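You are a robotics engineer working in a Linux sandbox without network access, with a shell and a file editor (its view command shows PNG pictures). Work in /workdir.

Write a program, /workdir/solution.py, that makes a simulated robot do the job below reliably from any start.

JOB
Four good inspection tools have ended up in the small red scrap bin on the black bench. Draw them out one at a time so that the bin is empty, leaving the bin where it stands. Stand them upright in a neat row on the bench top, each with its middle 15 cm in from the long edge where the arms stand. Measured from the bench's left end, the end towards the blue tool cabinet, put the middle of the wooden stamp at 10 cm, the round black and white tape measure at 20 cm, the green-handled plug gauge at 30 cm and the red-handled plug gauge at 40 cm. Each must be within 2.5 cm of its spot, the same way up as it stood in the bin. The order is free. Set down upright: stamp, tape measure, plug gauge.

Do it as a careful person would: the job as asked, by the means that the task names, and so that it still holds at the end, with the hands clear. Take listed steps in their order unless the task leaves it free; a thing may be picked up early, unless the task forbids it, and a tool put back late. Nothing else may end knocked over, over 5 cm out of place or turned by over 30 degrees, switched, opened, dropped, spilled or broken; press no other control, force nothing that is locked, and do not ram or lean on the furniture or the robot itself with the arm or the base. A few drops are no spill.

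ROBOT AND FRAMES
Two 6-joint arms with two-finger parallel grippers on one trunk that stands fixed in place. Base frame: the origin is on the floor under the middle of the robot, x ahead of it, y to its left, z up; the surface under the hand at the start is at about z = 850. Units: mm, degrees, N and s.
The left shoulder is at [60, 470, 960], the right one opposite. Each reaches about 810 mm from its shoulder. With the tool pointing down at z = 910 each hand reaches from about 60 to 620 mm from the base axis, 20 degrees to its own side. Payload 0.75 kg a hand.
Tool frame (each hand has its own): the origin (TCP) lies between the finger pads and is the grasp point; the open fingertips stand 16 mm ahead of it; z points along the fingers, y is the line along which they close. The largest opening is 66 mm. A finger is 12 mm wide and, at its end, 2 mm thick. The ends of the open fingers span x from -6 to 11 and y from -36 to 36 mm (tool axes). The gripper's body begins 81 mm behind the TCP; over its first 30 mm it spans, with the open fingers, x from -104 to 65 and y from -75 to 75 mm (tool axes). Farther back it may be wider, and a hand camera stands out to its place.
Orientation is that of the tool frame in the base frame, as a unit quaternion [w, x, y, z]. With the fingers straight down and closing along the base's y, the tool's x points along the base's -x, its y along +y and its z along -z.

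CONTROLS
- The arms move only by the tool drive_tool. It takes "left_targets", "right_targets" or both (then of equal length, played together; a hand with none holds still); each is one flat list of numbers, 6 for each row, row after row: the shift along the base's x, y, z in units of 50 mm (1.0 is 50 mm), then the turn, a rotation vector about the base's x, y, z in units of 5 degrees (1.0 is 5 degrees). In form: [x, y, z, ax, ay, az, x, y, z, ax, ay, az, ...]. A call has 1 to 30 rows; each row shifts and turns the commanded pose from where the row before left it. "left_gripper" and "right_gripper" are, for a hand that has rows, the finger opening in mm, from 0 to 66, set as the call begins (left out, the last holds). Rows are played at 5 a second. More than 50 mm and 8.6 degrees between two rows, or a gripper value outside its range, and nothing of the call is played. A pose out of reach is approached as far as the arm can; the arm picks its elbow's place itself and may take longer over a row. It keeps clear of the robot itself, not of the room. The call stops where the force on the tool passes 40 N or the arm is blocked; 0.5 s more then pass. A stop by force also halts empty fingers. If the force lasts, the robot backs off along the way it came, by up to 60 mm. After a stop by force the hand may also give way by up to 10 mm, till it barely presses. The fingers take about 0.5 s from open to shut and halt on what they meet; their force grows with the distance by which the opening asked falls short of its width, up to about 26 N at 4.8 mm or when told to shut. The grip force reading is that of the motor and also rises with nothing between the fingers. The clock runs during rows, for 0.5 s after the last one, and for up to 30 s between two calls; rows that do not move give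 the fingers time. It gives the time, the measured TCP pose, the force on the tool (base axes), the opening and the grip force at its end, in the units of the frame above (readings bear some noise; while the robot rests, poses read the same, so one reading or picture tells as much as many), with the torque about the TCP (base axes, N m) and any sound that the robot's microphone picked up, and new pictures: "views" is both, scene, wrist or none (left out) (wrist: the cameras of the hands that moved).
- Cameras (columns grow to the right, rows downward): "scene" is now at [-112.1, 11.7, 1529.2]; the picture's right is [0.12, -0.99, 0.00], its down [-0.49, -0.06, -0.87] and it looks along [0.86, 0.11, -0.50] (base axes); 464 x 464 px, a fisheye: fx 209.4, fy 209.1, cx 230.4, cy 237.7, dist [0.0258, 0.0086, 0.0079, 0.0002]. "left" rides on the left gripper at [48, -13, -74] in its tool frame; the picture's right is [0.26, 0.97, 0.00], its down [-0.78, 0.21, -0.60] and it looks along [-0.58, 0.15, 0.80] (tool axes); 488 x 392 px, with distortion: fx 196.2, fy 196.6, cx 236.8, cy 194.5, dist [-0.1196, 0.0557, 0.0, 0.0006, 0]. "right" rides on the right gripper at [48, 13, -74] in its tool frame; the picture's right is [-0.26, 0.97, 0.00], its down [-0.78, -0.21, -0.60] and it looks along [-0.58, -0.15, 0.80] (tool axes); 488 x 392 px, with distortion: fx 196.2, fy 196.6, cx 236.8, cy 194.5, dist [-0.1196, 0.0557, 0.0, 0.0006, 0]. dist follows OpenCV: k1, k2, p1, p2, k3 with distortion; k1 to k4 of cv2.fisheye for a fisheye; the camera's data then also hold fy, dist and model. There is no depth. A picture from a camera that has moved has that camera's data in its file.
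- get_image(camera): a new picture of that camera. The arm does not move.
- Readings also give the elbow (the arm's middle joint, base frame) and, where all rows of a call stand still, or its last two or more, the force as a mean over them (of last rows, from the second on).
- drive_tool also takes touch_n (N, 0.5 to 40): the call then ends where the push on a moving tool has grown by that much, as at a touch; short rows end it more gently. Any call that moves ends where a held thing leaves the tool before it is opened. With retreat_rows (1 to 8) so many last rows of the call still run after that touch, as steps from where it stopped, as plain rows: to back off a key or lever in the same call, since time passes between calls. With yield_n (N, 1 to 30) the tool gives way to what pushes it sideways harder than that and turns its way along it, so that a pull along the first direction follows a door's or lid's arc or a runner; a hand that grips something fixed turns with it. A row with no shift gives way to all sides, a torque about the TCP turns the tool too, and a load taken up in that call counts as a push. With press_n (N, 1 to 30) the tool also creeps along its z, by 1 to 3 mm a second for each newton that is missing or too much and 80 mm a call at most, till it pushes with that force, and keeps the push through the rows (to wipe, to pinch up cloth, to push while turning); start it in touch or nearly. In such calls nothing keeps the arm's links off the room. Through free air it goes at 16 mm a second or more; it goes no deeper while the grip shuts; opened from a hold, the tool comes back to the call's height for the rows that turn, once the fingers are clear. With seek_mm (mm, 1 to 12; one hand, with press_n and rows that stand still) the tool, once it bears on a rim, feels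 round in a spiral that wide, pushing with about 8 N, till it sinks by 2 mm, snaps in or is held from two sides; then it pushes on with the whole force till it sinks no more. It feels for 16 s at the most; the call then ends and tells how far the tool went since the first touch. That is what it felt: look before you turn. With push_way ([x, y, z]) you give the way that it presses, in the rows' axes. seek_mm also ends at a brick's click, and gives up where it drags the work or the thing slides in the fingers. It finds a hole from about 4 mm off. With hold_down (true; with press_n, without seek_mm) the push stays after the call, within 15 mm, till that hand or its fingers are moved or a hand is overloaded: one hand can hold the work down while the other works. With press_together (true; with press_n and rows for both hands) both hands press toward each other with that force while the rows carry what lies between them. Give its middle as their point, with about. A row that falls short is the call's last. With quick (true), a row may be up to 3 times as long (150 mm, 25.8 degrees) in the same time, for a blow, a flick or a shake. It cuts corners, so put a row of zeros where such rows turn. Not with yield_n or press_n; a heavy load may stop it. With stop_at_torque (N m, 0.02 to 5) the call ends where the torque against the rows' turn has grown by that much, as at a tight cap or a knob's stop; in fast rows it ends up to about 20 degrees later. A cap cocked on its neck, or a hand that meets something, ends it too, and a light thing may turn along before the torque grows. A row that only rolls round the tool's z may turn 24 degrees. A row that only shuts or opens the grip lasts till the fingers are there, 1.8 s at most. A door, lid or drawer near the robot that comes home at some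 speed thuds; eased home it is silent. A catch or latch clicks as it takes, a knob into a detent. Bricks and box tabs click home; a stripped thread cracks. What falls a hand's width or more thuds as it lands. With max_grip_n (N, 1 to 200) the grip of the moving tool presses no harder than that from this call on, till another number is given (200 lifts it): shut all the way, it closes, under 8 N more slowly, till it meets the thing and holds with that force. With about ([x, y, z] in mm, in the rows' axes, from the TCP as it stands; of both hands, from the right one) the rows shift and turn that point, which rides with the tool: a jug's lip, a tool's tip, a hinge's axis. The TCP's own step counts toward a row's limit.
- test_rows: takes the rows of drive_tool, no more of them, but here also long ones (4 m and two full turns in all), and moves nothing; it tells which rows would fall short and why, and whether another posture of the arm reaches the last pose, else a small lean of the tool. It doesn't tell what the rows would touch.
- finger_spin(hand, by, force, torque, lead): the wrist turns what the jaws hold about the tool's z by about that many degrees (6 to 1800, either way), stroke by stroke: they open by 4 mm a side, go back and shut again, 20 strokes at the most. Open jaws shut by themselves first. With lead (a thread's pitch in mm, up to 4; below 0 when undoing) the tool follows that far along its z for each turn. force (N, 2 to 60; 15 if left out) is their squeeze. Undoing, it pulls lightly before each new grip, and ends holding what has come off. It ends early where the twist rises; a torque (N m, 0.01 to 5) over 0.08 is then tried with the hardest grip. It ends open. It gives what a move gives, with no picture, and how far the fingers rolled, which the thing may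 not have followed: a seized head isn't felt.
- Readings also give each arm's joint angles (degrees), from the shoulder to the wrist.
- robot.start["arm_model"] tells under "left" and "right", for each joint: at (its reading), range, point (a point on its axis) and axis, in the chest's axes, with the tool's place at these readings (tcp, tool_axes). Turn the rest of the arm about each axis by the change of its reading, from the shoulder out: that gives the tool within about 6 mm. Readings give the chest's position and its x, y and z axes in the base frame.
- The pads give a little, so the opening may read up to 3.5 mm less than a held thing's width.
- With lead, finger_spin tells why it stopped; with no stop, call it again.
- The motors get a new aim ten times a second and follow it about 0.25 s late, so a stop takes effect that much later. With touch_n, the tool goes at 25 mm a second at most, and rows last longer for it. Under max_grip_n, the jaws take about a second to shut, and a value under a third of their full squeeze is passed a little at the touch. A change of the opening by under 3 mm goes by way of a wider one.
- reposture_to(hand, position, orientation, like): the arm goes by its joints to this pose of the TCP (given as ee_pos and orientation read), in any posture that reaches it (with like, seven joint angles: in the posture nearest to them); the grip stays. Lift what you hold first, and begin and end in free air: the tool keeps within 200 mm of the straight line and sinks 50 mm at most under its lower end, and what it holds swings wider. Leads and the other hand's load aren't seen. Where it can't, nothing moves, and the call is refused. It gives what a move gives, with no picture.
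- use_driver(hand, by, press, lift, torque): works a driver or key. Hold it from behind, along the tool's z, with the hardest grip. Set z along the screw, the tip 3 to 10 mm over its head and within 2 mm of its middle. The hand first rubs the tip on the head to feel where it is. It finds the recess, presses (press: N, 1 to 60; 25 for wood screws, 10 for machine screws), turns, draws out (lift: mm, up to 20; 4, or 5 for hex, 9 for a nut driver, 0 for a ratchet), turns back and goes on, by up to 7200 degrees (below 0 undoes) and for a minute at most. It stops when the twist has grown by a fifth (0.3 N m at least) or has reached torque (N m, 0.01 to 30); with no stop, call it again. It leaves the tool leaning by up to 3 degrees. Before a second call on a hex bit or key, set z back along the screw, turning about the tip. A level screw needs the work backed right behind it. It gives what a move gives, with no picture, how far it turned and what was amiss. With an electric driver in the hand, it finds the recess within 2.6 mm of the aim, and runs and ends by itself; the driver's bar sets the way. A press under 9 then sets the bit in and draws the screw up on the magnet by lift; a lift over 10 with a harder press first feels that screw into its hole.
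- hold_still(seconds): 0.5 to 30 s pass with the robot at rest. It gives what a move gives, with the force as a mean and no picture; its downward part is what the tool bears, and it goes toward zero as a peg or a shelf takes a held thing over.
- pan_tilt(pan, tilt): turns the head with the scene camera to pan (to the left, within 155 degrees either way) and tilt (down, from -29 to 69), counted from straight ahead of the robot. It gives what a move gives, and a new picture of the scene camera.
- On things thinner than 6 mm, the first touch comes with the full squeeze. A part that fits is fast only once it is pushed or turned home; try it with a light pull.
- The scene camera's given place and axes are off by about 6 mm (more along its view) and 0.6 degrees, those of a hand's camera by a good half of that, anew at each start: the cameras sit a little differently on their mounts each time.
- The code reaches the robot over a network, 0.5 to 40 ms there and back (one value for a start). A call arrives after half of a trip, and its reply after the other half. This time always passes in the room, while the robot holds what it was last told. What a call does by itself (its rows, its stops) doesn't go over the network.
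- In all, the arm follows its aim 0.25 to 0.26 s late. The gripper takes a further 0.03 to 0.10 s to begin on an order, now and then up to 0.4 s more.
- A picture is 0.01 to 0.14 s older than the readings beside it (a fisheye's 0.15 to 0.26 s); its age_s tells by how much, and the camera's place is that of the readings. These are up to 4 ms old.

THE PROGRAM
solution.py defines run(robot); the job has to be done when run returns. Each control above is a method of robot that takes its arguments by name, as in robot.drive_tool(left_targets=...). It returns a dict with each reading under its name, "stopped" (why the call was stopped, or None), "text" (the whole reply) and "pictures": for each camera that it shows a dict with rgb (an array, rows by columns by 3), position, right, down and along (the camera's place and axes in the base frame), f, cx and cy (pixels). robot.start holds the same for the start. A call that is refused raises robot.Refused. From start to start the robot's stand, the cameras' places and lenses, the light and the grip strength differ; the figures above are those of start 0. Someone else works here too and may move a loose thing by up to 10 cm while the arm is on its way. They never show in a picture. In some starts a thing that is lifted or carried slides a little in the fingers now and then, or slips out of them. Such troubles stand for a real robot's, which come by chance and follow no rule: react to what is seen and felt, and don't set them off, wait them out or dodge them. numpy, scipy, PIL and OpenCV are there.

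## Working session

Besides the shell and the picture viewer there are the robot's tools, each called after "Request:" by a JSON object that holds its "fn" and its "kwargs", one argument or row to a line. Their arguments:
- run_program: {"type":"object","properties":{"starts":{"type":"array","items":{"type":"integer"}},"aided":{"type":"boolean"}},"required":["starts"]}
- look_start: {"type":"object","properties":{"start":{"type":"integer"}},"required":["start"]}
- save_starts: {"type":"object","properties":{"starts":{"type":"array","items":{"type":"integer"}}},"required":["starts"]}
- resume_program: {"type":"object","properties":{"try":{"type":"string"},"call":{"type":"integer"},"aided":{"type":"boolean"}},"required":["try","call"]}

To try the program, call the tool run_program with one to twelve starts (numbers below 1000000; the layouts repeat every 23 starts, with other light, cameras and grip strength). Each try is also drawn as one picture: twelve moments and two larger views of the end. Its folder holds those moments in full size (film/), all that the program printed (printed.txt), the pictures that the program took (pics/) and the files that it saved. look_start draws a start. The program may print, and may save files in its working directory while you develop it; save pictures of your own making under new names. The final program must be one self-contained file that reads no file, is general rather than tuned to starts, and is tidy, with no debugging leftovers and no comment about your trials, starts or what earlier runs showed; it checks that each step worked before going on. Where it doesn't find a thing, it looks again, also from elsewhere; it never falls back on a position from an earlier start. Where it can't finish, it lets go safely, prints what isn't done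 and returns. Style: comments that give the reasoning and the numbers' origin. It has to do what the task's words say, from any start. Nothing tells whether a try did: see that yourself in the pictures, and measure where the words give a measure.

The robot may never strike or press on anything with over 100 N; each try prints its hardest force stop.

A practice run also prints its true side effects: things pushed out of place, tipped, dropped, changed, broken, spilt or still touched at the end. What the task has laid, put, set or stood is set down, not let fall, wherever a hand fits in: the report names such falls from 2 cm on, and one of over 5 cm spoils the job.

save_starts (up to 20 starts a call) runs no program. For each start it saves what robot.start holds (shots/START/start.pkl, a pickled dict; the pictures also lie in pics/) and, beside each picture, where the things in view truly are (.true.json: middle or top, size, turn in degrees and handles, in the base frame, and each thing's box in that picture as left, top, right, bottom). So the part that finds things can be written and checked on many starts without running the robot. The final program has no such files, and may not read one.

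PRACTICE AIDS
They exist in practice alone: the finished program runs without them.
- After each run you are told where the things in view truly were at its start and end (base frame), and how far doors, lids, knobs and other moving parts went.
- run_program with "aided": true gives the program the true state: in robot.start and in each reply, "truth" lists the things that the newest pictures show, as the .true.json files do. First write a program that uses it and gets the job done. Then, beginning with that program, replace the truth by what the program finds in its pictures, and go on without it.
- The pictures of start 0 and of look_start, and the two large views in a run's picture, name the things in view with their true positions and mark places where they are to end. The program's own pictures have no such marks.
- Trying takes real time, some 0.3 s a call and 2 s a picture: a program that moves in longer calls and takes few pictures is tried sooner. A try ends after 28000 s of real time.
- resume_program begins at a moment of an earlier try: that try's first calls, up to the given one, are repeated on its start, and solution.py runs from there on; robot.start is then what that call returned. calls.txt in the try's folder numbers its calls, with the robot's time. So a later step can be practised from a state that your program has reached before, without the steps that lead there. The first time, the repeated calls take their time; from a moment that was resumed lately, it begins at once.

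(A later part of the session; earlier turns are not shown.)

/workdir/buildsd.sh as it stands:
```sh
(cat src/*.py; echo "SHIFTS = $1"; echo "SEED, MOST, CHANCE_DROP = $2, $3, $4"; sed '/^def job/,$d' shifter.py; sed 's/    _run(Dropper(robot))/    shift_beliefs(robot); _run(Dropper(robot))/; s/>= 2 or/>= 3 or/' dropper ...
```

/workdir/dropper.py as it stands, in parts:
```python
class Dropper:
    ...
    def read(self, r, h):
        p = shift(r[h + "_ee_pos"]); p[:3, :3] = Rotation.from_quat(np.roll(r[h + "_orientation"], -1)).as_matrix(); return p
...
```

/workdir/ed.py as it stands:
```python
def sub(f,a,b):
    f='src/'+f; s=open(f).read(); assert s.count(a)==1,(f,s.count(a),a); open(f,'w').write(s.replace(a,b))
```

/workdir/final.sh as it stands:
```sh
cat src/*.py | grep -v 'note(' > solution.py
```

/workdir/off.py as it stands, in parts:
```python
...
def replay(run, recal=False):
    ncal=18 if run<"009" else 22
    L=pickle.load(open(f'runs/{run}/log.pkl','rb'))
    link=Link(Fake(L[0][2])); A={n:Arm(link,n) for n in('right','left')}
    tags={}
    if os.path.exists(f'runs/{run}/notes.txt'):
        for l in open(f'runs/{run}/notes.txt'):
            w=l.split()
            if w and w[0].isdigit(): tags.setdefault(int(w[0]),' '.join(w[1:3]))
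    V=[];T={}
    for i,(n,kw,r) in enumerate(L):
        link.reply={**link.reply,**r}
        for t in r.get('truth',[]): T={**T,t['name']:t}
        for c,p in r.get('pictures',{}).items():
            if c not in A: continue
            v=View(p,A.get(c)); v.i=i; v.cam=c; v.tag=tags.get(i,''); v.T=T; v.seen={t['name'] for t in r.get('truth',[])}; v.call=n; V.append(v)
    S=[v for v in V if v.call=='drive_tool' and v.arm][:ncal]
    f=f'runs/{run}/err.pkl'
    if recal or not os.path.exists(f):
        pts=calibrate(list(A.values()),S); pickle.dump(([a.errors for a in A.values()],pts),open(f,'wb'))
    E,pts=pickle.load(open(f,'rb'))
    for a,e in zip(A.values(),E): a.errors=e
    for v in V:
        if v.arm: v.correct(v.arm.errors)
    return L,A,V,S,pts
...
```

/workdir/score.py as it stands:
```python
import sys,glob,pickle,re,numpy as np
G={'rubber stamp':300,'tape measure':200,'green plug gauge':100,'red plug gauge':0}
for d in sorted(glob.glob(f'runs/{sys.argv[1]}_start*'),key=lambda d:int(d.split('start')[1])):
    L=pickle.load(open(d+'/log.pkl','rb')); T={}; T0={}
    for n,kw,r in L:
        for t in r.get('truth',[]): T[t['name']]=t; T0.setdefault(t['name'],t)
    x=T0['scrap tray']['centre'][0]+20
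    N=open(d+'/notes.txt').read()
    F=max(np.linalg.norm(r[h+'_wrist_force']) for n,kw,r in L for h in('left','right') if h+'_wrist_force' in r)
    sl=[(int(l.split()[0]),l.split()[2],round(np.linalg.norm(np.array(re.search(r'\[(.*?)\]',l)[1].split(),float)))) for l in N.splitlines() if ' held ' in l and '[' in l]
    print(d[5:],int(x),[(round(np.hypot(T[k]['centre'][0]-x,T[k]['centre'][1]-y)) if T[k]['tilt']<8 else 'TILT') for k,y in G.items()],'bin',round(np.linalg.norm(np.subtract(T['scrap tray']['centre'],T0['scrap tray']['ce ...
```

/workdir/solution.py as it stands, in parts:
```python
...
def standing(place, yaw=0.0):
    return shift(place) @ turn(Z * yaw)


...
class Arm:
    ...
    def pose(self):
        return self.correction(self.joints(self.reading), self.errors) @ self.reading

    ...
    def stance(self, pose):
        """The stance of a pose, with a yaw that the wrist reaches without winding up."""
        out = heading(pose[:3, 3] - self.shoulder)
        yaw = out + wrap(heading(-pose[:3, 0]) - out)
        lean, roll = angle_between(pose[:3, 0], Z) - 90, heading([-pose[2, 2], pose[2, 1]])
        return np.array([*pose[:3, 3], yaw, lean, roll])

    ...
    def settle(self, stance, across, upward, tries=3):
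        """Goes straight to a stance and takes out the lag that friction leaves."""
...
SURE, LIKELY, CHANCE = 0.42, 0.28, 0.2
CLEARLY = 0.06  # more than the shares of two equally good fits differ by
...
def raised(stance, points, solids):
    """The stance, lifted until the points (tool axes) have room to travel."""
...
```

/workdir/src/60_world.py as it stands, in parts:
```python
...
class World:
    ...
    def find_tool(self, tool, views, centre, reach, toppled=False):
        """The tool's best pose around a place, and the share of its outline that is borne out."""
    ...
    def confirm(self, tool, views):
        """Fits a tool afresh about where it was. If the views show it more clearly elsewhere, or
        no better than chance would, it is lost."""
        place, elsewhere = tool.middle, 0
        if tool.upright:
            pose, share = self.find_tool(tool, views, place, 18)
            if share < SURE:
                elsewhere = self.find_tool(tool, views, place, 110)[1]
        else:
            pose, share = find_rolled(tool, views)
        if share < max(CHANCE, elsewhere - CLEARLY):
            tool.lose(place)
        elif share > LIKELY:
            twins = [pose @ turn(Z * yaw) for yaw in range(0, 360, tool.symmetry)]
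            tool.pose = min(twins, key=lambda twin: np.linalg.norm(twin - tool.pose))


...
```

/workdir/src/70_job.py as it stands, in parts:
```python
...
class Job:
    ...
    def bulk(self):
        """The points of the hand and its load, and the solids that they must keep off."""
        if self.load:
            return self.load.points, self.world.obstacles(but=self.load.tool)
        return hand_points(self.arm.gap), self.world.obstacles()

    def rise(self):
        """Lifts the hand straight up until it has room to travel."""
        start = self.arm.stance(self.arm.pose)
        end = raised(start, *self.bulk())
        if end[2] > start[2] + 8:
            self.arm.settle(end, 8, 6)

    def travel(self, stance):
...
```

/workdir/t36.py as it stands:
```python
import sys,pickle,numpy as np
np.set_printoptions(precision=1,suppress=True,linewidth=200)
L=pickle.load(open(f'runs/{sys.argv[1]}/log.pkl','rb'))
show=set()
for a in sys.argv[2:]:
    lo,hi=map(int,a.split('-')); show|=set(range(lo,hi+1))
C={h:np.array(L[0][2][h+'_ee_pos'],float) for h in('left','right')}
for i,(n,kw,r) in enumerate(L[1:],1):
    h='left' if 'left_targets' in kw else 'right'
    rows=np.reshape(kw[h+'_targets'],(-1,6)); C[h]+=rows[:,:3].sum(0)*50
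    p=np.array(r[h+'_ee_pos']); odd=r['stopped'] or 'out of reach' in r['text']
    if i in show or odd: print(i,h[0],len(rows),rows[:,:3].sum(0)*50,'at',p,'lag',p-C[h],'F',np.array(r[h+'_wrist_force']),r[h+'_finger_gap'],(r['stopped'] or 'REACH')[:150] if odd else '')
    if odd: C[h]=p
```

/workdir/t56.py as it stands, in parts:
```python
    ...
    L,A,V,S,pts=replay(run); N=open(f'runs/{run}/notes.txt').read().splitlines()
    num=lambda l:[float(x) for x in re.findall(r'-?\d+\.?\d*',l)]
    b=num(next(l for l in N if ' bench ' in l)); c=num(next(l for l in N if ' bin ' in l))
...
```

Request:
{"fn": "run_program", "kwargs": {
  "starts": [7556,570,573,523,544,516,554,559,552,553,531,564],
  "aided": false
}}

```text
start 7556: the program ran to its end; ended at 470 s after 277 calls; force stops 0; side effects: none; picture: runs/024_start7556/film.png
truly, at the start (base frame, mm): rubber stamp middle [355.0, -170.0, 893.0], turned -90.0 degrees; bench front strip top [425.0, -450.0, 850.0], turned -90.0 degrees; tape measure middle [420.0, -170.0, 887.0], turned -90.0 degrees; green plug gauge middle [490.0, -140.0, 911.0], turned -90.0 degrees; red plug gauge middle [490.0, -200.0, 911.0], turned -90.0 degrees; scrap tray middle [430.0, -170.0, 912.0], turned -90.0 degrees; drilled flange middle [660.0, -100.0, 866.0], turned -145.0 degrees; scrubbing brush middle [647.0, -325.0, 892.0], turned 0.0 degrees; job card middle [630.0, 210.0, 851.0], turned -87.0 degrees
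truly, at the end (base frame, mm): rubber stamp middle [455.0, 298.0, 889.0], turned 89.0 degrees; bench front strip top [425.0, -450.0, 850.0], turned -90.0 degrees; tape measure middle [451.0, 197.0, 883.0], turned 89.0 degrees; green plug gauge middle [448.0, 100.0, 907.0], turned -81.0 degrees; red plug gauge middle [453.0, 0.0, 907.0], turned -16.0 degrees; scrap tray middle [430.0, -170.0, 912.0], turned -90.0 degrees; scrubbing brush middle [647.0, -325.0, 892.0], turned 0.0 degrees
truly, parts that move: parts scale tare button slides from 0 (shut) to 2 (open) mm: -0 at the start, -0 to -0 on the way, -0 at the end

start 570: the program ran to its end; ended at 440 s after 263 calls; force stops 0; side effects: none; picture: runs/024_start570/film.png
truly, at the start (base frame, mm): rubber stamp middle [305.0, -170.0, 893.0], turned -90.0 degrees; bench front strip top [375.0, -450.0, 850.0], turned -90.0 degrees; tape measure middle [370.0, -170.0, 887.0], turned -90.0 degrees; green plug gauge middle [440.0, -140.0, 911.0], turned -90.0 degrees; red plug gauge middle [440.0, -200.0, 911.0], turned -90.0 degrees; scrap tray middle [380.0, -170.0, 912.0], turned -90.0 degrees; job card middle [580.0, 210.0, 851.0], turned -87.0 degrees; drilled flange middle [610.0, -100.0, 866.0], turned -145.0 degrees
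truly, at the end (base frame, mm): rubber stamp middle [405.0, 300.0, 889.0], turned -87.0 degrees; bench front strip top [375.0, -450.0, 850.0], turned -90.0 degrees; tape measure middle [403.0, 200.0, 883.0], turned -87.0 degrees; green plug gauge middle [404.0, 99.0, 907.0], turned -45.0 degrees; red plug gauge middle [402.0, -4.0, 907.0], turned -8.0 degrees; scrap tray middle [380.0, -170.0, 912.0], turned -90.0 degrees; scrubbing brush middle [597.0, -325.0, 892.0], turned 0.0 degrees; turned flange middle [610.0, -550.0, 866.0], turned -100.0 degrees; washer middle [625.0, 335.0, 851.0], turned -90.0 degrees; job card middle [580.0, 210.0, 851.0], turned -87.0 degrees
truly, parts that move: parts scale tare button slides from 0 (shut) to 2 (open) mm: -0 at the start, -0 to -0 on the way, -0 at the end

start 573: the program ran to its end; ended at 449 s after 271 calls; force stops 0; side effects: none; picture: runs/024_start573/film.png
truly, at the start (base frame, mm): rubber stamp middle [305.0, -170.0, 893.0], turned -90.0 degrees; bench front strip top [375.0, -450.0, 850.0], turned -90.0 degrees; tape measure middle [370.0, -170.0, 887.0], turned -90.0 degrees; green plug gauge middle [440.0, -140.0, 911.0], turned -90.0 degrees; red plug gauge middle [440.0, -200.0, 911.0], turned -90.0 degrees; scrap tray middle [380.0, -170.0, 912.0], turned -90.0 degrees; drilled flange middle [610.0, -100.0, 866.0], turned -145.0 degrees; job card middle [580.0, 210.0, 851.0], turned -87.0 degrees; scrubbing brush middle [597.0, -325.0, 892.0], turned 0.0 degrees; bolt middle [695.0, 150.0, 857.0], turned -66.0 degrees; bolt middle [725.0, 85.0, 857.0], turned -128.0 degrees
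truly, at the end (base frame, mm): rubber stamp middle [404.0, 298.0, 889.0], turned 89.0 degrees; bench front strip top [375.0, -450.0, 850.0], turned -90.0 degrees; tape measure middle [401.0, 200.0, 883.0], turned -89.0 degrees; green plug gauge middle [401.0, 97.0, 907.0], turned -62.0 degrees; red plug gauge middle [400.0, 4.0, 907.0], turned 0.0 degrees; scrap tray middle [380.0, -170.0, 912.0], turned -90.0 degrees; scrubbing brush middle [597.0, -325.0, 892.0], turned 0.0 degrees; washer middle [625.0, 335.0, 851.0], turned -90.0 degrees; job card middle [580.0, 210.0, 851.0], turned -87.0 degrees; turned flange middle [610.0, -550.0, 866.0], turned -100.0 degrees
truly, parts that move: parts scale tare button slides from 0 (shut) to 2 (open) mm: -0 at the start, -0 to -0 on the way, -0 at the end

start 523: the program ran to its end; ended at 440 s after 261 calls; force stops 0; side effects: none; picture: runs/024_start523/film.png
truly, at the start (base frame, mm): rubber stamp middle [305.0, -170.0, 893.0], turned -90.0 degrees; bench front strip top [375.0, -450.0, 850.0], turned -90.0 degrees; tape measure middle [370.0, -170.0, 887.0], turned -90.0 degrees; green plug gauge middle [440.0, -140.0, 911.0], turned -90.0 degrees; red plug gauge middle [440.0, -200.0, 911.0], turned -90.0 degrees; scrap tray middle [380.0, -170.0, 912.0], turned -90.0 degrees; drilled flange middle [610.0, -100.0, 866.0], turned -145.0 degrees; scrubbing brush middle [597.0, -325.0, 892.0], turned 0.0 degrees; job card middle [580.0, 210.0, 851.0], turned -87.0 degrees
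truly, at the end (base frame, mm): rubber stamp middle [400.0, 296.0, 889.0], turned 92.0 degrees; bench front strip top [375.0, -450.0, 850.0], turned -90.0 degrees; tape measure middle [398.0, 200.0, 883.0], turned -89.0 degrees; green plug gauge middle [399.0, 97.0, 907.0], turned -47.0 degrees; red plug gauge middle [398.0, -2.0, 907.0], turned -15.0 degrees; scrap tray middle [380.0, -170.0, 912.0], turned -90.0 degrees; scrubbing brush middle [597.0, -325.0, 892.0], turned 0.0 degrees
truly, parts that move: parts scale tare button slides from 0 (shut) to 2 (open) mm: -0 at the start, -0 to -0 on the way, -0 at the end

start 544: the program ran to its end; ended at 396 s after 228 calls; force stops 0; side effects: none; picture: runs/024_start544/film.png
truly, at the start (base frame, mm): rubber stamp middle [255.0, -170.0, 893.0], turned -90.0 degrees; bench front strip top [325.0, -450.0, 850.0], turned -90.0 degrees; tape measure middle [320.0, -170.0, 887.0], turned -90.0 degrees; green plug gauge middle [390.0, -140.0, 911.0], turned -90.0 degrees; red plug gauge middle [390.0, -200.0, 911.0], turned -90.0 degrees; scrap tray middle [330.0, -170.0, 912.0], turned -90.0 degrees; job card middle [530.0, 210.0, 851.0], turned -87.0 degrees; drilled flange middle [560.0, -100.0, 866.0], turned -145.0 degrees; scrubbing brush middle [547.0, -325.0, 892.0], turned 0.0 degrees; bolt middle [645.0, 150.0, 857.0], turned -66.0 degrees
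truly, at the end (base frame, mm): rubber stamp middle [356.0, 302.0, 889.0], turned 90.0 degrees; bench front strip top [325.0, -450.0, 850.0], turned -90.0 degrees; tape measure middle [353.0, 200.0, 883.0], turned 91.0 degrees; green plug gauge middle [348.0, 102.0, 907.0], turned -59.0 degrees; red plug gauge middle [351.0, 3.0, 907.0], turned -15.0 degrees; scrap tray middle [330.0, -170.0, 912.0], turned -90.0 degrees; scrubbing brush middle [547.0, -325.0, 892.0], turned 0.0 degrees; turned flange middle [560.0, -550.0, 866.0], turned -100.0 degrees; washer middle [575.0, 335.0, 851.0], turned -90.0 degrees; job card middle [530.0, 210.0, 851.0], turned -87.0 degrees
truly, parts that move: parts scale tare button slides from 0 (shut) to 2 (open) mm: -0 at the start, -0 to -0 on the way, -0 at the end

start 516: the program ran to its end; ended at 388 s after 229 calls; force stops 0; side effects: none; picture: runs/024_start516/film.png
truly, at the start (base frame, mm): rubber stamp middle [255.0, -170.0, 893.0], turned -90.0 degrees; bench front strip top [325.0, -450.0, 850.0], turned -90.0 degrees; tape measure middle [320.0, -170.0, 887.0], turned -90.0 degrees; green plug gauge middle [390.0, -140.0, 911.0], turned -90.0 degrees; red plug gauge middle [390.0, -200.0, 911.0], turned -90.0 degrees; scrap tray middle [330.0, -170.0, 912.0], turned -90.0 degrees; drilled flange middle [560.0, -100.0, 866.0], turned -145.0 degrees; job card middle [530.0, 210.0, 851.0], turned -87.0 degrees; scrubbing brush middle [547.0, -325.0, 892.0], turned 0.0 degrees; bolt middle [645.0, 150.0, 857.0], turned -66.0 degrees; bolt middle [675.0, 85.0, 857.0], turned -128.0 degrees; bolt middle [715.0, 160.0, 857.0], turned -98.0 degrees; ink pad middle [718.0, -90.0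, 858.0], turned 180.0 degrees; bronze bush middle [700.0, -275.0, 864.0], turned -90.0 degrees; bolt middle [735.0, 65.0, 857.0], turned -75.0 degrees
truly, at the end (base frame, mm): rubber stamp middle [351.0, 297.0, 889.0], turned 95.0 degrees; bench front strip top [325.0, -450.0, 850.0], turned -90.0 degrees; tape measure middle [350.0, 200.0, 883.0], turned -90.0 degrees; green plug gauge middle [349.0, 99.0, 907.0], turned -60.0 degrees; red plug gauge middle [351.0, 2.0, 907.0], turned -16.0 degrees; scrap tray middle [330.0, -170.0, 912.0], turned -90.0 degrees; scrubbing brush middle [547.0, -325.0, 892.0], turned 0.0 degrees; washer middle [575.0, 335.0, 851.0], turned -90.0 degrees; job card middle [530.0, 210.0, 851.0], turned -87.0 degrees; turned flange middle [560.0, -550.0, 866.0], turned -100.0 degrees
truly, parts that move: parts scale tare button slides from 0 (shut) to 2 (open) mm: -0 at the start, -0 to -0 on the way, -0 at the end

start 554: the program ran to its end; ended at 452 s after 265 calls; force stops 0; side effects: none; picture: runs/024_start554/film.png
truly, at the start (base frame, mm): rubber stamp middle [305.0, -170.0, 893.0], turned -90.0 degrees; bench front strip top [375.0, -450.0, 850.0], turned -90.0 degrees; tape measure middle [370.0, -170.0, 887.0], turned -90.0 degrees; green plug gauge middle [440.0, -140.0, 911.0], turned -90.0 degrees; red plug gauge middle [440.0, -200.0, 911.0], turned -90.0 degrees; scrap tray middle [380.0, -170.0, 912.0], turned -90.0 degrees; job card middle [580.0, 210.0, 851.0], turned -87.0 degrees; drilled flange middle [610.0, -100.0, 866.0], turned -145.0 degrees; scrubbing brush middle [597.0, -325.0, 892.0], turned 0.0 degrees; bolt middle [695.0, 150.0, 857.0], turned -66.0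 degrees
truly, at the end (base frame, mm): rubber stamp middle [406.0, 298.0, 889.0], turned 90.0 degrees; bench front strip top [375.0, -450.0, 850.0], turned -90.0 degrees; tape measure middle [404.0, 198.0, 883.0], turned -90.0 degrees; green plug gauge middle [402.0, 99.0, 907.0], turned -65.0 degrees; red plug gauge middle [402.0, -1.0, 907.0], turned -17.0 degrees; scrap tray middle [380.0, -170.0, 912.0], turned -90.0 degrees; scrubbing brush middle [597.0, -325.0, 892.0], turned 0.0 degrees; job card middle [580.0, 210.0, 851.0], turned -87.0 degrees; washer middle [625.0, 335.0, 851.0], turned -90.0 degrees

start 559: the program ran to its end; ended at 439 s after 260 calls; force stops 0; side effects: none; picture: runs/024_start559/film.png
truly, at the start (base frame, mm): rubber stamp middle [255.0, -170.0, 893.0], turned -90.0 degrees; bench front strip top [325.0, -450.0, 850.0], turned -90.0 degrees; tape measure middle [320.0, -170.0, 887.0], turned -90.0 degrees; green plug gauge middle [390.0, -140.0, 911.0], turned -90.0 degrees; red plug gauge middle [390.0, -200.0, 911.0], turned -90.0 degrees; scrap tray middle [330.0, -170.0, 912.0], turned -90.0 degrees; drilled flange middle [560.0, -100.0, 866.0], turned -145.0 degrees; job card middle [530.0, 210.0, 851.0], turned -87.0 degrees; scrubbing brush middle [547.0, -325.0, 892.0], turned 0.0 degrees; bolt middle [645.0, 150.0, 857.0], turned -66.0 degrees; bolt middle [675.0, 85.0, 857.0], turned -128.0 degrees; bolt middle [715.0, 160.0, 857.0], turned -98.0 degrees; ink pad middle [718.0, -90.0, 858.0], turned 180.0 degrees; bronze bush middle [700.0, -275.0, 864.0], turned -90.0 degrees; bolt middle [735.0, 65.0, 857.0], turned -75.0 degrees
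truly, at the end (base frame, mm): rubber stamp middle [349.0, 296.0, 889.0], turned 91.0 degrees; bench front strip top [325.0, -450.0, 850.0], turned -90.0 degrees; tape measure middle [347.0, 194.0, 883.0], turned -90.0 degrees; green plug gauge middle [350.0, 97.0, 907.0], turned -79.0 degrees; red plug gauge middle [349.0, -1.0, 907.0], turned -16.0 degrees; scrap tray middle [330.0, -170.0, 912.0], turned -90.0 degrees; scrubbing brush middle [547.0, -325.0, 892.0], turned 0.0 degrees; turned flange middle [560.0, -550.0, 866.0], turned -100.0 degrees; washer middle [575.0, 335.0, 851.0], turned -90.0 degrees; job card middle [530.0, 210.0, 851.0], turned -87.0 degrees

start 552: the program ran to its end; ended at 444 s after 260 calls; force stops 0; side effects: none; picture: runs/024_start552/film.png
truly, at the start (base frame, mm): rubber stamp middle [355.0, -170.0, 893.0], turned -90.0 degrees; bench front strip top [425.0, -450.0, 850.0], turned -90.0 degrees; tape measure middle [420.0, -170.0, 887.0], turned -90.0 degrees; green plug gauge middle [490.0, -140.0, 911.0], turned -90.0 degrees; red plug gauge middle [490.0, -200.0, 911.0], turned -90.0 degrees; scrap tray middle [430.0, -170.0, 912.0], turned -90.0 degrees; job card middle [630.0, 210.0, 851.0], turned -87.0 degrees
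truly, at the end (base frame, mm): rubber stamp middle [458.0, 302.0, 889.0], turned 89.0 degrees; bench front strip top [425.0, -450.0, 850.0], turned -90.0 degrees; tape measure middle [457.0, 199.0, 883.0], turned -89.0 degrees; green plug gauge middle [454.0, 100.0, 907.0], turned -69.0 degrees; red plug gauge middle [452.0, -1.0, 907.0], turned -15.0 degrees; scrap tray middle [430.0, -170.0, 912.0], turned -90.0 degrees; scrubbing brush middle [647.0, -325.0, 892.0], turned 0.0 degrees
truly, parts that move: parts scale tare button slides from 0 (shut) to 2 (open) mm: -0 at the start, -0 to -0 on the way, -0 at the end

start 553: the program ran to its end; ended at 449 s after 270 calls; force stops 0; side effects: none; picture: runs/024_start553/film.png
truly, at the start (base frame, mm): rubber stamp middle [255.0, -170.0, 893.0], turned -90.0 degrees; bench front strip top [325.0, -450.0, 850.0], turned -90.0 degrees; tape measure middle [320.0, -170.0, 887.0], turned -90.0 degrees; green plug gauge middle [390.0, -140.0, 911.0], turned -90.0 degrees; red plug gauge middle [390.0, -200.0, 911.0], turned -90.0 degrees; scrap tray middle [330.0, -170.0, 912.0], turned -90.0 degrees; job card middle [530.0, 210.0, 851.0], turned -87.0 degrees; drilled flange middle [560.0, -100.0, 866.0], turned -145.0 degrees; scrubbing brush middle [547.0, -325.0, 892.0], turned 0.0 degrees; bolt middle [645.0, 150.0, 857.0], turned -66.0 degrees; bolt middle [675.0, 85.0, 857.0], turned -128.0 degrees; bolt middle [715.0, 160.0, 857.0], turned -98.0 degrees
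truly, at the end (base frame, mm): rubber stamp middle [350.0, 299.0, 889.0], turned 88.0 degrees; bench front strip top [325.0, -450.0, 850.0], turned -90.0 degrees; tape measure middle [349.0, 200.0, 883.0], turned -89.0 degrees; green plug gauge middle [350.0, 97.0, 907.0], turned -105.0 degrees; red plug gauge middle [347.0, 1.0, 907.0], turned -61.0 degrees; scrap tray middle [330.0, -170.0, 912.0], turned -90.0 degrees; scrubbing brush middle [547.0, -325.0, 892.0], turned 0.0 degrees; turned flange middle [560.0, -550.0, 866.0], turned -100.0 degrees; washer middle [575.0, 335.0, 851.0], turned -90.0 degrees; job card middle [530.0, 210.0, 851.0], turned -87.0 degrees

start 531: the program ran to its end; ended at 447 s after 263 calls; force stops 0; side effects: none; picture: runs/024_start531/film.png
truly, at the start (base frame, mm): rubber stamp middle [305.0, -170.0, 893.0], turned -90.0 degrees; bench front strip top [375.0, -450.0, 850.0], turned -90.0 degrees; tape measure middle [370.0, -170.0, 887.0], turned -90.0 degrees; green plug gauge middle [440.0, -140.0, 911.0], turned -90.0 degrees; red plug gauge middle [440.0, -200.0, 911.0], turned -90.0 degrees; scrap tray middle [380.0, -170.0, 912.0], turned -90.0 degrees; drilled flange middle [610.0, -100.0, 866.0], turned -145.0 degrees; scrubbing brush middle [597.0, -325.0, 892.0], turned 0.0 degrees; job card middle [580.0, 210.0, 851.0], turned -87.0 degrees
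truly, at the end (base frame, mm): rubber stamp middle [403.0, 298.0, 889.0], turned 90.0 degrees; bench front strip top [375.0, -450.0, 850.0], turned -90.0 degrees; tape measure middle [402.0, 195.0, 883.0], turned -90.0 degrees; green plug gauge middle [401.0, 97.0, 907.0], turned -77.0 degrees; red plug gauge middle [400.0, 2.0, 907.0], turned -16.0 degrees; scrap tray middle [380.0, -170.0, 912.0], turned -90.0 degrees; scrubbing brush middle [597.0, -325.0, 892.0], turned 0.0 degrees; job card middle [580.0, 210.0, 851.0], turned -87.0 degrees; washer middle [625.0, 335.0, 851.0], turned -90.0 degrees
truly, parts that move: parts scale tare button slides from 0 (shut) to 2 (open) mm: -0 at the start, -0 to -0 on the way, -0 at the end

start 564: the program ran to its end; ended at 457 s after 270 calls; force stops 0; side effects: none; picture: runs/024_start564/film.png
truly, at the start (base frame, mm): rubber stamp middle [355.0, -170.0, 893.0], turned -90.0 degrees; bench front strip top [425.0, -450.0, 850.0], turned -90.0 degrees; tape measure middle [420.0, -170.0, 887.0], turned -90.0 degrees; green plug gauge middle [490.0, -140.0, 911.0], turned -90.0 degrees; red plug gauge middle [490.0, -200.0, 911.0], turned -90.0 degrees; scrap tray middle [430.0, -170.0, 912.0], turned -90.0 degrees; drilled flange middle [660.0, -100.0, 866.0], turned -145.0 degrees; scrubbing brush middle [647.0, -325.0, 892.0], turned 0.0 degrees; job card middle [630.0, 210.0, 851.0], turned -87.0 degrees
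truly, at the end (base frame, mm): rubber stamp middle [455.0, 298.0, 889.0], turned 89.0 degrees; bench front strip top [425.0, -450.0, 850.0], turned -90.0 degrees; tape measure middle [449.0, 198.0, 883.0], turned -90.0 degrees; green plug gauge middle [448.0, 97.0, 907.0], turned -72.0 degrees; red plug gauge middle [452.0, 1.0, 907.0], turned -17.0 degrees; scrap tray middle [430.0, -170.0, 912.0], turned -90.0 degrees; scrubbing brush middle [647.0, -325.0, 892.0], turned 0.0 degrees
```

```bash
cd /workdir; grep -H "PRINT\|CRASH\|!!" runs/020_*/notes.txt | grep -v Done: | cut -c10-150; for k in "found stamp" "found tape " "found green" "found red p" "bin" "held stamp" "held tape"; do echo -n "$k: "; grep -H "^[0-9]* $k " runs/020_*/notes.txt | awk '{print $NF,$1}' | sort -nu | head -4 | sed 's/runs.020_start//; s/.notes.txt//' | tr '\n' '|'; echo; done
```

```text
found stamp: 
found tape : 
found green: 
found red p: 
bin: 
held stamp: 
held tape: grep: runs/020_*/notes.txt: No such file or directory
grep: runs/020_*/notes.txt: No such file or directory
grep: runs/020_*/notes.txt: No such file or directory
grep: runs/020_*/notes.txt: No such file or directory
grep: runs/020_*/notes.txt: No such file or directory
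grep: runs/020_*/notes.txt: No such file or directory
grep: runs/020_*/notes.txt: No such file or directory
grep: runs/020_*/notes.txt: No such file or directory
```

```bash
cd /workdir && grep -H "PRINT\|CRASH\|!!" runs/024_*/notes.txt | grep -v Done: | cut -c10-150; for k in "found stamp" "found tape " "found green" "found red p" "bin" "held stamp" "held tape"; do echo -n "$k: "; grep -H "^[0-9]* $k " runs/024_*/notes.txt | awk '{print $NF,$1}' | sort -nu | head -3 | sed 's/runs.024_start//; s/.notes.txt//' | tr '\n' '|'; echo; done
sh final.sh && python -c "import solution" && awk 'length>100' solution.py; diff solution_018.py solution.py | grep '^>' ; cp solution.py solution_025.py; cp -r src src_bak_025; md5sum solution.py
```

```text
found stamp: 0.39 7556:52|0.4 564:51|0.41 552:52|
found tape : 0.25 553:235|0.28 553:232|0.29 553:232|
found green: 0.39 553:265|0.42 554:261|0.43 554:112|
found red p: 0.42 559:45|0.44 553:269|0.46 516:45|
bin: 0.43 570:45|0.47 552:45|0.48 564:45|
held stamp: 0.34 554:58|0.35 552:59|0.36 552:84|
held tape: 0.21 553:243|0.22 7556:248|0.23 553:241|
> WHITE = (0, 999, -1, 0.33, 65, 999)  # in the shade of the bin it is a mid grey
>         self.black, self.white = (np.all(self.colours == grey, axis=1) for grey in (BLACK, WHITE))
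>         # Grey passes for black only beside something lighter, for white beside something darker.
>         borne[self.white[piece] & (inside.min(axis=1) < outside.min(axis=1))] = 0
> def gauge_shapes(colour):
>     """A handle on a steel plug, standing and fallen. A standing plug mirrors what it stands on, so
>     that only its top shows; a fallen one shines all along."""
>     return [Shape((lathe((8.6, 34), (8.6, 114), sides=12), colour),
>                   (lathe((15.3, lowest), (15.3, 32.5)), WHITE)) for lowest in (31.5, 1)]
>     def __init__(self, name, spot, shape, fallen_shape=None, *, boxes, grips, sides, symmetry,
>                  falls):
>         self.name, self.spot, self.boxes = name, spot, np.array(boxes, float)
>         self.shape, self.fallen_shape = shape, fallen_shape or shape
>             Tool("green plug gauge", 300, *gauge_shapes(GREEN), **gauge),
>             Tool("red plug gauge", 400, *gauge_shapes(RED), **gauge),
>     def on_bench(self, places):
>         x, y, _ = apply(inverse(self.bench), places).T
>         return (x > 0) & (y < 0)
> 
>         free = (inside | ~self.in_bin(at, -8)) & self.on_bench(at)
>         def doubt(poses):
>             """Just off the bench, its worn edge would pass for a side of the tape measure."""
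>             return np.where(self.on_bench(poses[:, :3, 3]), 0, np.inf)
> 
>         def fit(shape, rest, yaws):
>             return shape.fit(views, seeds, on_level(35), 8, doubt)
>         best = fit(tool.shape, np.eye(4), range(0, tool.symmetry, 20))
>             fallen = max((fit(tool.fallen_shape, rest, ANY_SIDE) for rest in tool.lying),
>                          key=lambda found: found[1])
>     freedoms = np.array([[*sideways, 0, 0, 0], on_level(tool.height)[2]])
>     return tool.fallen_shape.fit(views, seeds, freedoms, 6)
5d035ac3daa89432d456177f74ad46a6  solution.py
```

```bash
cd /workdir && python - <<'E'
from ed import sub
f='60_world.py'
sub(f,'''        place, elsewhere = tool.middle, 0
''','''        place, needed = tool.middle, CHANCE
''')
sub(f,'''                elsewhere = self.find_tool(tool, views, place, 110)[1]
''','''                rival, its_share = self.find_tool(tool, views, place, 110)
                # Chance does not put the best fit, however faint, just where the tool was.
                agrees = its_share > 0 and np.linalg.norm((rival - tool.pose)[:2, 3]) < 4
                needed = 0 if agrees else max(CHANCE, its_share - CLEARLY)
''')
sub(f,'''        if share < max(CHANCE, elsewhere - CLEARLY):''','''        if share < needed:''')
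E
cat > t60.py <<'E'
from off import *
import off
run='024_start553'; L,A,V,S,pts=replay(run); W=World(); N=open(f'runs/{run}/notes.txt').read().splitlines()
num=lambda l:[float(x) for x in re.findall(r'-?\d+\.?\d*',l)]
b=num(next(l for l in N if ' bench ' in l)); W.bench=standing(b[1:4],b[4]); c=num(next(l for l in N if ' bin ' in l)); W.bin=standing([*c[1:3],b[3]],c[3])
p=num(next(l for l in N if l.startswith('232 found'))); v=next(v for v in V if v.i==235); t=W.tools[3]; got=[]; off.note=lambda *a:got.append(float(a[-1]))
for dim in(1,.7):
    v.layers[...,:3]*=dim
    for d in(0,40):
        got.clear(); t.pose=standing(np.add(p[2:5],[d,d,0]),p[5]); W.confirm(t,[v]); print(dim,d,got,'lost' if t.pose is None else 'kept')
E
python t60.py; grep -n "^SHIFTS\|^SEED" runs/016_start18/solution.py; cat shifter.py | head -30
```

```text
1 0 [0.25, 0.29] kept
1 40 [0.0, 0.27] lost
0.7 0 [0.23, 0.26] kept
0.7 40 [0.0, 0.26] lost
1415:SHIFTS = 1
1416:SEED, MOST, CHANCE_DROP = 2, 1, 0.3


def shift_beliefs(robot):
    """practice only: makes the program believe things are elsewhere, as if someone had moved them"""
    rng = np.random.default_rng([7, int(abs(sum(robot.start["left_ee_pos"])) * 10)])
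    approach, left = Job.approach, [SHIFTS]
    def wrong(self, tool):
        W = self.world
        if left[0] and tool.upright and rng.random() < 0.45:
            for _ in range(200):
                by = apply(turn(Z * rng.uniform(0, 360)), X * rng.uniform(15, 100))
                if W.in_bin(tool.middle):
                    if W.bin[0, 3] + by[0] > 440 or W.bin[1, 3] + by[1] > -150: continue
                    for t in W.known():
                        if W.in_bin(t.middle): t.pose = shift(by) @ t.pose
                    W.bin = shift(by) @ W.bin
                else:
                    if clearance(tool.middle[None] + by, W.solids(tool)[1:]) < 55: continue
                    tool.pose = shift(by) @ tool.pose
                note("SHIFT", tool.name, by); left[0] -= 1
                break
        return approach(self, tool)
    Job.approach = wrong

def job(robot):
    shift_beliefs(robot)
    _run(robot)
_run = run
```

```bash
cd /workdir && sh buildsd.sh 0 2 1 0.3 && python -c "import solution"
```

```text
(no output)
```

Request:
{"fn": "run_program", "kwargs": {
  "starts": [18,3,29,6],
  "aided": true
}}

```text
start 18: the program ran to its end; ended at 576 s after 336 calls; force stops 0; side effects: none; picture: runs/025_start18/film.png
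truly, at the start (base frame, mm): rubber stamp middle [305.0, -170.0, 893.0], turned -90.0 degrees; bench front strip top [375.0, -450.0, 850.0], turned -90.0 degrees; tape measure middle [370.0, -170.0, 887.0], turned -90.0 degrees; green plug gauge middle [440.0, -140.0, 911.0], turned -90.0 degrees; red plug gauge middle [440.0, -200.0, 911.0], turned -90.0 degrees; scrap tray middle [380.0, -170.0, 912.0], turned -90.0 degrees; job card middle [580.0, 210.0, 851.0], turned -87.0 degrees; drilled flange middle [610.0, -100.0, 866.0], turned -145.0 degrees; scrubbing brush middle [597.0, -325.0, 892.0], turned 0.0 degrees; bolt middle [695.0, 150.0, 857.0], turned -66.0 degrees
truly, at the end (base frame, mm): rubber stamp middle [403.0, 300.0, 889.0], turned 89.0 degrees; bench front strip top [375.0, -450.0, 850.0], turned -90.0 degrees; tape measure middle [403.0, 200.0, 883.0], turned -88.0 degrees; green plug gauge middle [401.0, 98.0, 907.0], turned -74.0 degrees; red plug gauge middle [403.0, -2.0, 907.0], turned -17.0 degrees; scrap tray middle [380.0, -170.0, 912.0], turned -90.0 degrees; scrubbing brush middle [597.0, -325.0, 892.0], turned 0.0 degrees; washer middle [625.0, 335.0, 851.0], turned -90.0 degrees; job card middle [580.0, 210.0, 851.0], turned -87.0 degrees; turned flange middle [610.0, -550.0, 866.0], turned -100.0 degrees

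start 3: the program ran to its end; ended at 578 s after 337 calls; force stops 0; side effects: none; picture: runs/025_start3/film.png
truly, at the start (base frame, mm): rubber stamp middle [355.0, -170.0, 893.0], turned -90.0 degrees; bench front strip top [425.0, -450.0, 850.0], turned -90.0 degrees; tape measure middle [420.0, -170.0, 887.0], turned -90.0 degrees; green plug gauge middle [490.0, -140.0, 911.0], turned -90.0 degrees; red plug gauge middle [490.0, -200.0, 911.0], turned -90.0 degrees; scrap tray middle [430.0, -170.0, 912.0], turned -90.0 degrees; scrubbing brush middle [647.0, -325.0, 892.0], turned 0.0 degrees; drilled flange middle [660.0, -100.0, 866.0], turned -145.0 degrees; job card middle [630.0, 210.0, 851.0], turned -87.0 degrees
truly, at the end (base frame, mm): rubber stamp middle [452.0, 301.0, 889.0], turned 88.0 degrees; bench front strip top [425.0, -450.0, 850.0], turned -90.0 degrees; tape measure middle [449.0, 198.0, 883.0], turned 92.0 degrees; green plug gauge middle [449.0, 102.0, 907.0], turned -79.0 degrees; red plug gauge middle [448.0, 2.0, 907.0], turned -44.0 degrees; scrap tray middle [430.0, -170.0, 912.0], turned -90.0 degrees
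truly, parts that move: parts scale tare button slides from 0 (shut) to 2 (open) mm: -0 at the start, -0 to -0 on the way, -0 at the end

start 29: the program ran to its end; ended at 590 s after 338 calls; force stops 1, the hardest at 40 N; side effects: none; picture: runs/025_start29/film.png
truly, at the start (base frame, mm): rubber stamp middle [355.0, -170.0, 893.0], turned -90.0 degrees; bench front strip top [425.0, -450.0, 850.0], turned -90.0 degrees; tape measure middle [420.0, -170.0, 887.0], turned -90.0 degrees; green plug gauge middle [490.0, -140.0, 911.0], turned -90.0 degrees; red plug gauge middle [490.0, -200.0, 911.0], turned -90.0 degrees; scrap tray middle [430.0, -170.0, 912.0], turned -90.0 degrees; drilled flange middle [660.0, -100.0, 866.0], turned -145.0 degrees; job card middle [630.0, 210.0, 851.0], turned -87.0 degrees
truly, at the end (base frame, mm): rubber stamp middle [457.0, 301.0, 889.0], turned 89.0 degrees; bench front strip top [425.0, -450.0, 850.0], turned -90.0 degrees; tape measure middle [453.0, 198.0, 883.0], turned 92.0 degrees; green plug gauge middle [449.0, 100.0, 907.0], turned -47.0 degrees; red plug gauge middle [451.0, 0.0, 907.0], turned -30.0 degrees; scrap tray middle [430.0, -170.0, 912.0], turned -90.0 degrees
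truly, parts that move: parts scale tare button slides from 0 (shut) to 2 (open) mm: -0 at the start, -0 to -0 on the way, -0 at the end

start 6: the program ran to its end; ended at 571 s after 319 calls; force stops 1, the hardest at 40 N; side effects: none; picture: runs/025_start6/film.png
truly, at the start (base frame, mm): rubber stamp middle [355.0, -170.0, 893.0], turned -90.0 degrees; bench front strip top [425.0, -450.0, 850.0], turned -90.0 degrees; tape measure middle [420.0, -170.0, 887.0], turned -90.0 degrees; green plug gauge middle [490.0, -140.0, 911.0], turned -90.0 degrees; red plug gauge middle [490.0, -200.0, 911.0], turned -90.0 degrees; scrap tray middle [430.0, -170.0, 912.0], turned -90.0 degrees; drilled flange middle [660.0, -100.0, 866.0], turned -145.0 degrees; scrubbing brush middle [647.0, -325.0, 892.0], turned 0.0 degrees
truly, at the end (base frame, mm): rubber stamp middle [454.0, 302.0, 889.0], turned 90.0 degrees; bench front strip top [425.0, -450.0, 850.0], turned -90.0 degrees; tape measure middle [454.0, 199.0, 883.0], turned -85.0 degrees; green plug gauge middle [449.0, 98.0, 907.0], turned -130.0 degrees; red plug gauge middle [453.0, -2.0, 907.0], turned -15.0 degrees; scrap tray middle [430.0, -170.0, 912.0], turned -90.0 degrees; scrubbing brush middle [647.0, -325.0, 892.0], turned 0.0 degrees
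truly, parts that move: parts scale tare button slides from 0 (shut) to 2 (open) mm: -0 at the start, -0 to -0 on the way, -0 at the end
```

```bash
cd /workdir && sh final.sh; python drops.py 025; python score.py 025 | cut -c1-250
```

```text
start3 0 184 red p own [ 492 -205 1079] -> ([491, -201, 911], 0) | 0 0.48 | ok
start18 -50 146 green own [400  30 955] -> ([314, 80, 863], 95) | 95 0.51 | ok
start29 0 115 green own [ 486 -141  975] -> ([483, -141, 1040], 0) |  | ok
start29 0 204 tape  REAL [ 424 -167  996] -> ([421, -178, 887], 1) | 0 0.53 | ok
025_start3 450 [2, 2, 2, 3] bin 0 F 36 t 578 []  [('184', 'red p', 'slip'), ('337', 'Done:', ' the bin is empty and the four')]
025_start6 450 [4, 4, 2, 4] bin 0 F 37 t 570 []  [('196', 'red p', ' the force on the tool passed '), ('319', 'Done:', ' the bin is empty and the four')]
025_start18 400 [3, 3, 2, 4] bin 0 F 30 t 576 []  [('146', 'green', 'slip'), ('336', 'Done:', ' the bin is empty and the four')]
025_start29 450 [7, 4, 1, 1] bin 0 F 37 t 590 [(118, 'green', 31), (306, 'tape', 14), (309, 'tape', 29)]  [('115', 'green', 'slip'), ('204', 'tape ', 'slip'), ('272', 'tape ', ' the force on the tool passed '), ('338', 'Done:', ' the bin is empty and
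```

```bash
cd /workdir && python t36.py 025_start6 190-198 | cut -c1-125; awk '$1>=175 && $1<=196' runs/025_start6/notes.txt | grep "plan\|found red" | cut -c1-130; echo; python t36.py 025_start29 265-274 | cut -c1-125; awk '$1>=250 && $1<=272' runs/025_start29/notes.txt | grep "plan\|found tape" | cut -c1-130
```

```text
190 r 1 [ 0.  0. -3.] at [453.5  -1.3 927.9] lag [ -1.8  -0.5 -12.9] F [10.9 13.5  3.5] 16.3 
191 r 1 [ 0.  0. -3.] at [454.5  -0.5 927.7] lag [ -0.8   0.3 -10.1] F [18.6 21.6  8.9] 15.2 
192 r 1 [ 0.  0. -3.] at [454.3  -0.7 927.7] lag [-1.   0.1 -7.1] F [18.  22.4  7.9] 15.2 
193 r 1 [0.  0.  5.8] at [453.7  -1.3 927.4] lag [ -1.6  -0.5 -13.2] F [-3.3 -5.7 -3.1] 15.2 
194 r 4 [0. 0. 0.] at [453.4  -1.5 927.2] lag [ -1.9  -0.7 -13.4] F [8.3 9.6 3. ] 43.0 
195 r 8 [-0.2 -0.3 94.2] at [ 454.9   -1.3 1033.1] lag [-0.1 -0.2 -1.7] F [-19.4 -25.9 -12.4] 43.0 
196 r 2 [ -1.6  -1.4 -11.8] at [453.9  -2.  997.7] lag [  0.4   0.5 -25.3] F [12.9 18.1  8.2] 43.0 stopped in row 2 (right ha
197 r 3 [-2.1 -2.6 24. ] at [ 452.2   -4.3 1021.9] lag [0.4 0.3 0.2] F [-17.5 -21.5 -11.2] 43.0 
198 r 26 [-192.2 -400.8   81.1] at [ 262.6 -403.1 1110.3] lag [3.1 2.3 7.5] F [ 2.9  2.2 -5.3] 43.0 

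204 r 14 [  0.    0.  156.9] at [ 424.3 -167.4  996. ] lag [ -0.9   1.2 -46.9] F [11.4  9.2  5.9] 0.0 stopped in row 13 (righ
265 r 1 [ 0.3  0.6 -8.4] at [ 420.8 -179.9  945.3] lag [-2.2  1.4  8.1] F [0.4 1.4 4.5] 47.0 
266 r 1 [0. 0. 0.] at [ 421.  -180.1  943.9] lag [-2.   1.2  6.7] F [-4.3 -3.1  1.4] 47.0 
267 r 5 [  0.4   1.5 -54.7] at [ 422.5 -180.3  891.8] lag [-0.9 -0.5  9.4] F [3.8 3.  6.2] 47.0 
268 r 4 [0. 0. 0.] at [ 422.3 -180.3  891. ] lag [-1.1 -0.5  8.6] F [ 8.   4.9 11.1] 31.7 
269 r 14 [  0.    0.  157.8] at [ 423.2 -178.4 1021.4] lag [ -0.2   1.4 -18.9] F [ -0.4  -1.8 -13.3] 31.7 
270 r 3 [-1.  -2.7 27.6] at [ 423.5 -178.5 1049.3] lag [  1.1   4.  -18.6] F [ -0.4   0.1 -12.4] 31.7 
271 r 1 [0. 0. 0.] at [ 423.5 -178.4 1050. ] lag [  1.1   4.1 -17.9] F [ -0.8   0.3 -11.8] 31.7 
272 r 30 [-62.  158.3 -62. ] at [ 382.1  -33.1 1008.7] lag [21.7 -8.9  2.8] F [-16.6 -26.2 -14.1] 31.7 stopped in row 23 (rig
273 r 4 [0. 0. 0.] at [ 382.6  -33.  1009.8] lag [0.5 0.1 1.1] F [-15.6 -26.  -14.3] 31.7 
274 r 1 [0. 0. 0.] at [ 382.6  -32.9 1009.9] lag [0.5 0.2 1.2] F [-15.9 -25.  -12.1] 31.7 
258 found tape  130 [ 421.9 -175.8  854.1] 0 0 0.53
258 plan tape  right 40 [ 421.9 -175.8  887.1  -89.8   -5.    -0. ] 16 [354.6 -20.3 883.1  89.9  -5.   -0. ]
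261 found tape  18 [ 420.6 -176.6  854.1] 1 0 0.57
266 found tape  18 [ 421.3 -175.9  854.1] 0 0 0.46
```

```bash
cd /workdir && python - <<'E'
from ed import sub
sub('70_job.py','''        start = self.arm.stance(self.arm.pose)
        end = raised(start, *self.bulk())
        if end[2] > start[2] + 8:
            self.arm.settle(end, 8, 6)
''','''        end = raised(self.arm.stance(self.arm.pose), *self.bulk())
        for _ in range(3):  # friction may leave a lift short; one that ends too high does no harm
            if self.arm.pose[2, 3] < end[2] - 7:
                self.arm.settle(end, 8, 6, tries=1)
''')
E
sh final.sh && python -c "import solution" && awk 'length>100' solution.py; grep -c "note\|Dropper\|Recorder\|truth\|pickle" solution.py; md5sum solution.py
```

```text
0
cbea39dc5c730de2f0d4a5a905444e08  solution.py
```

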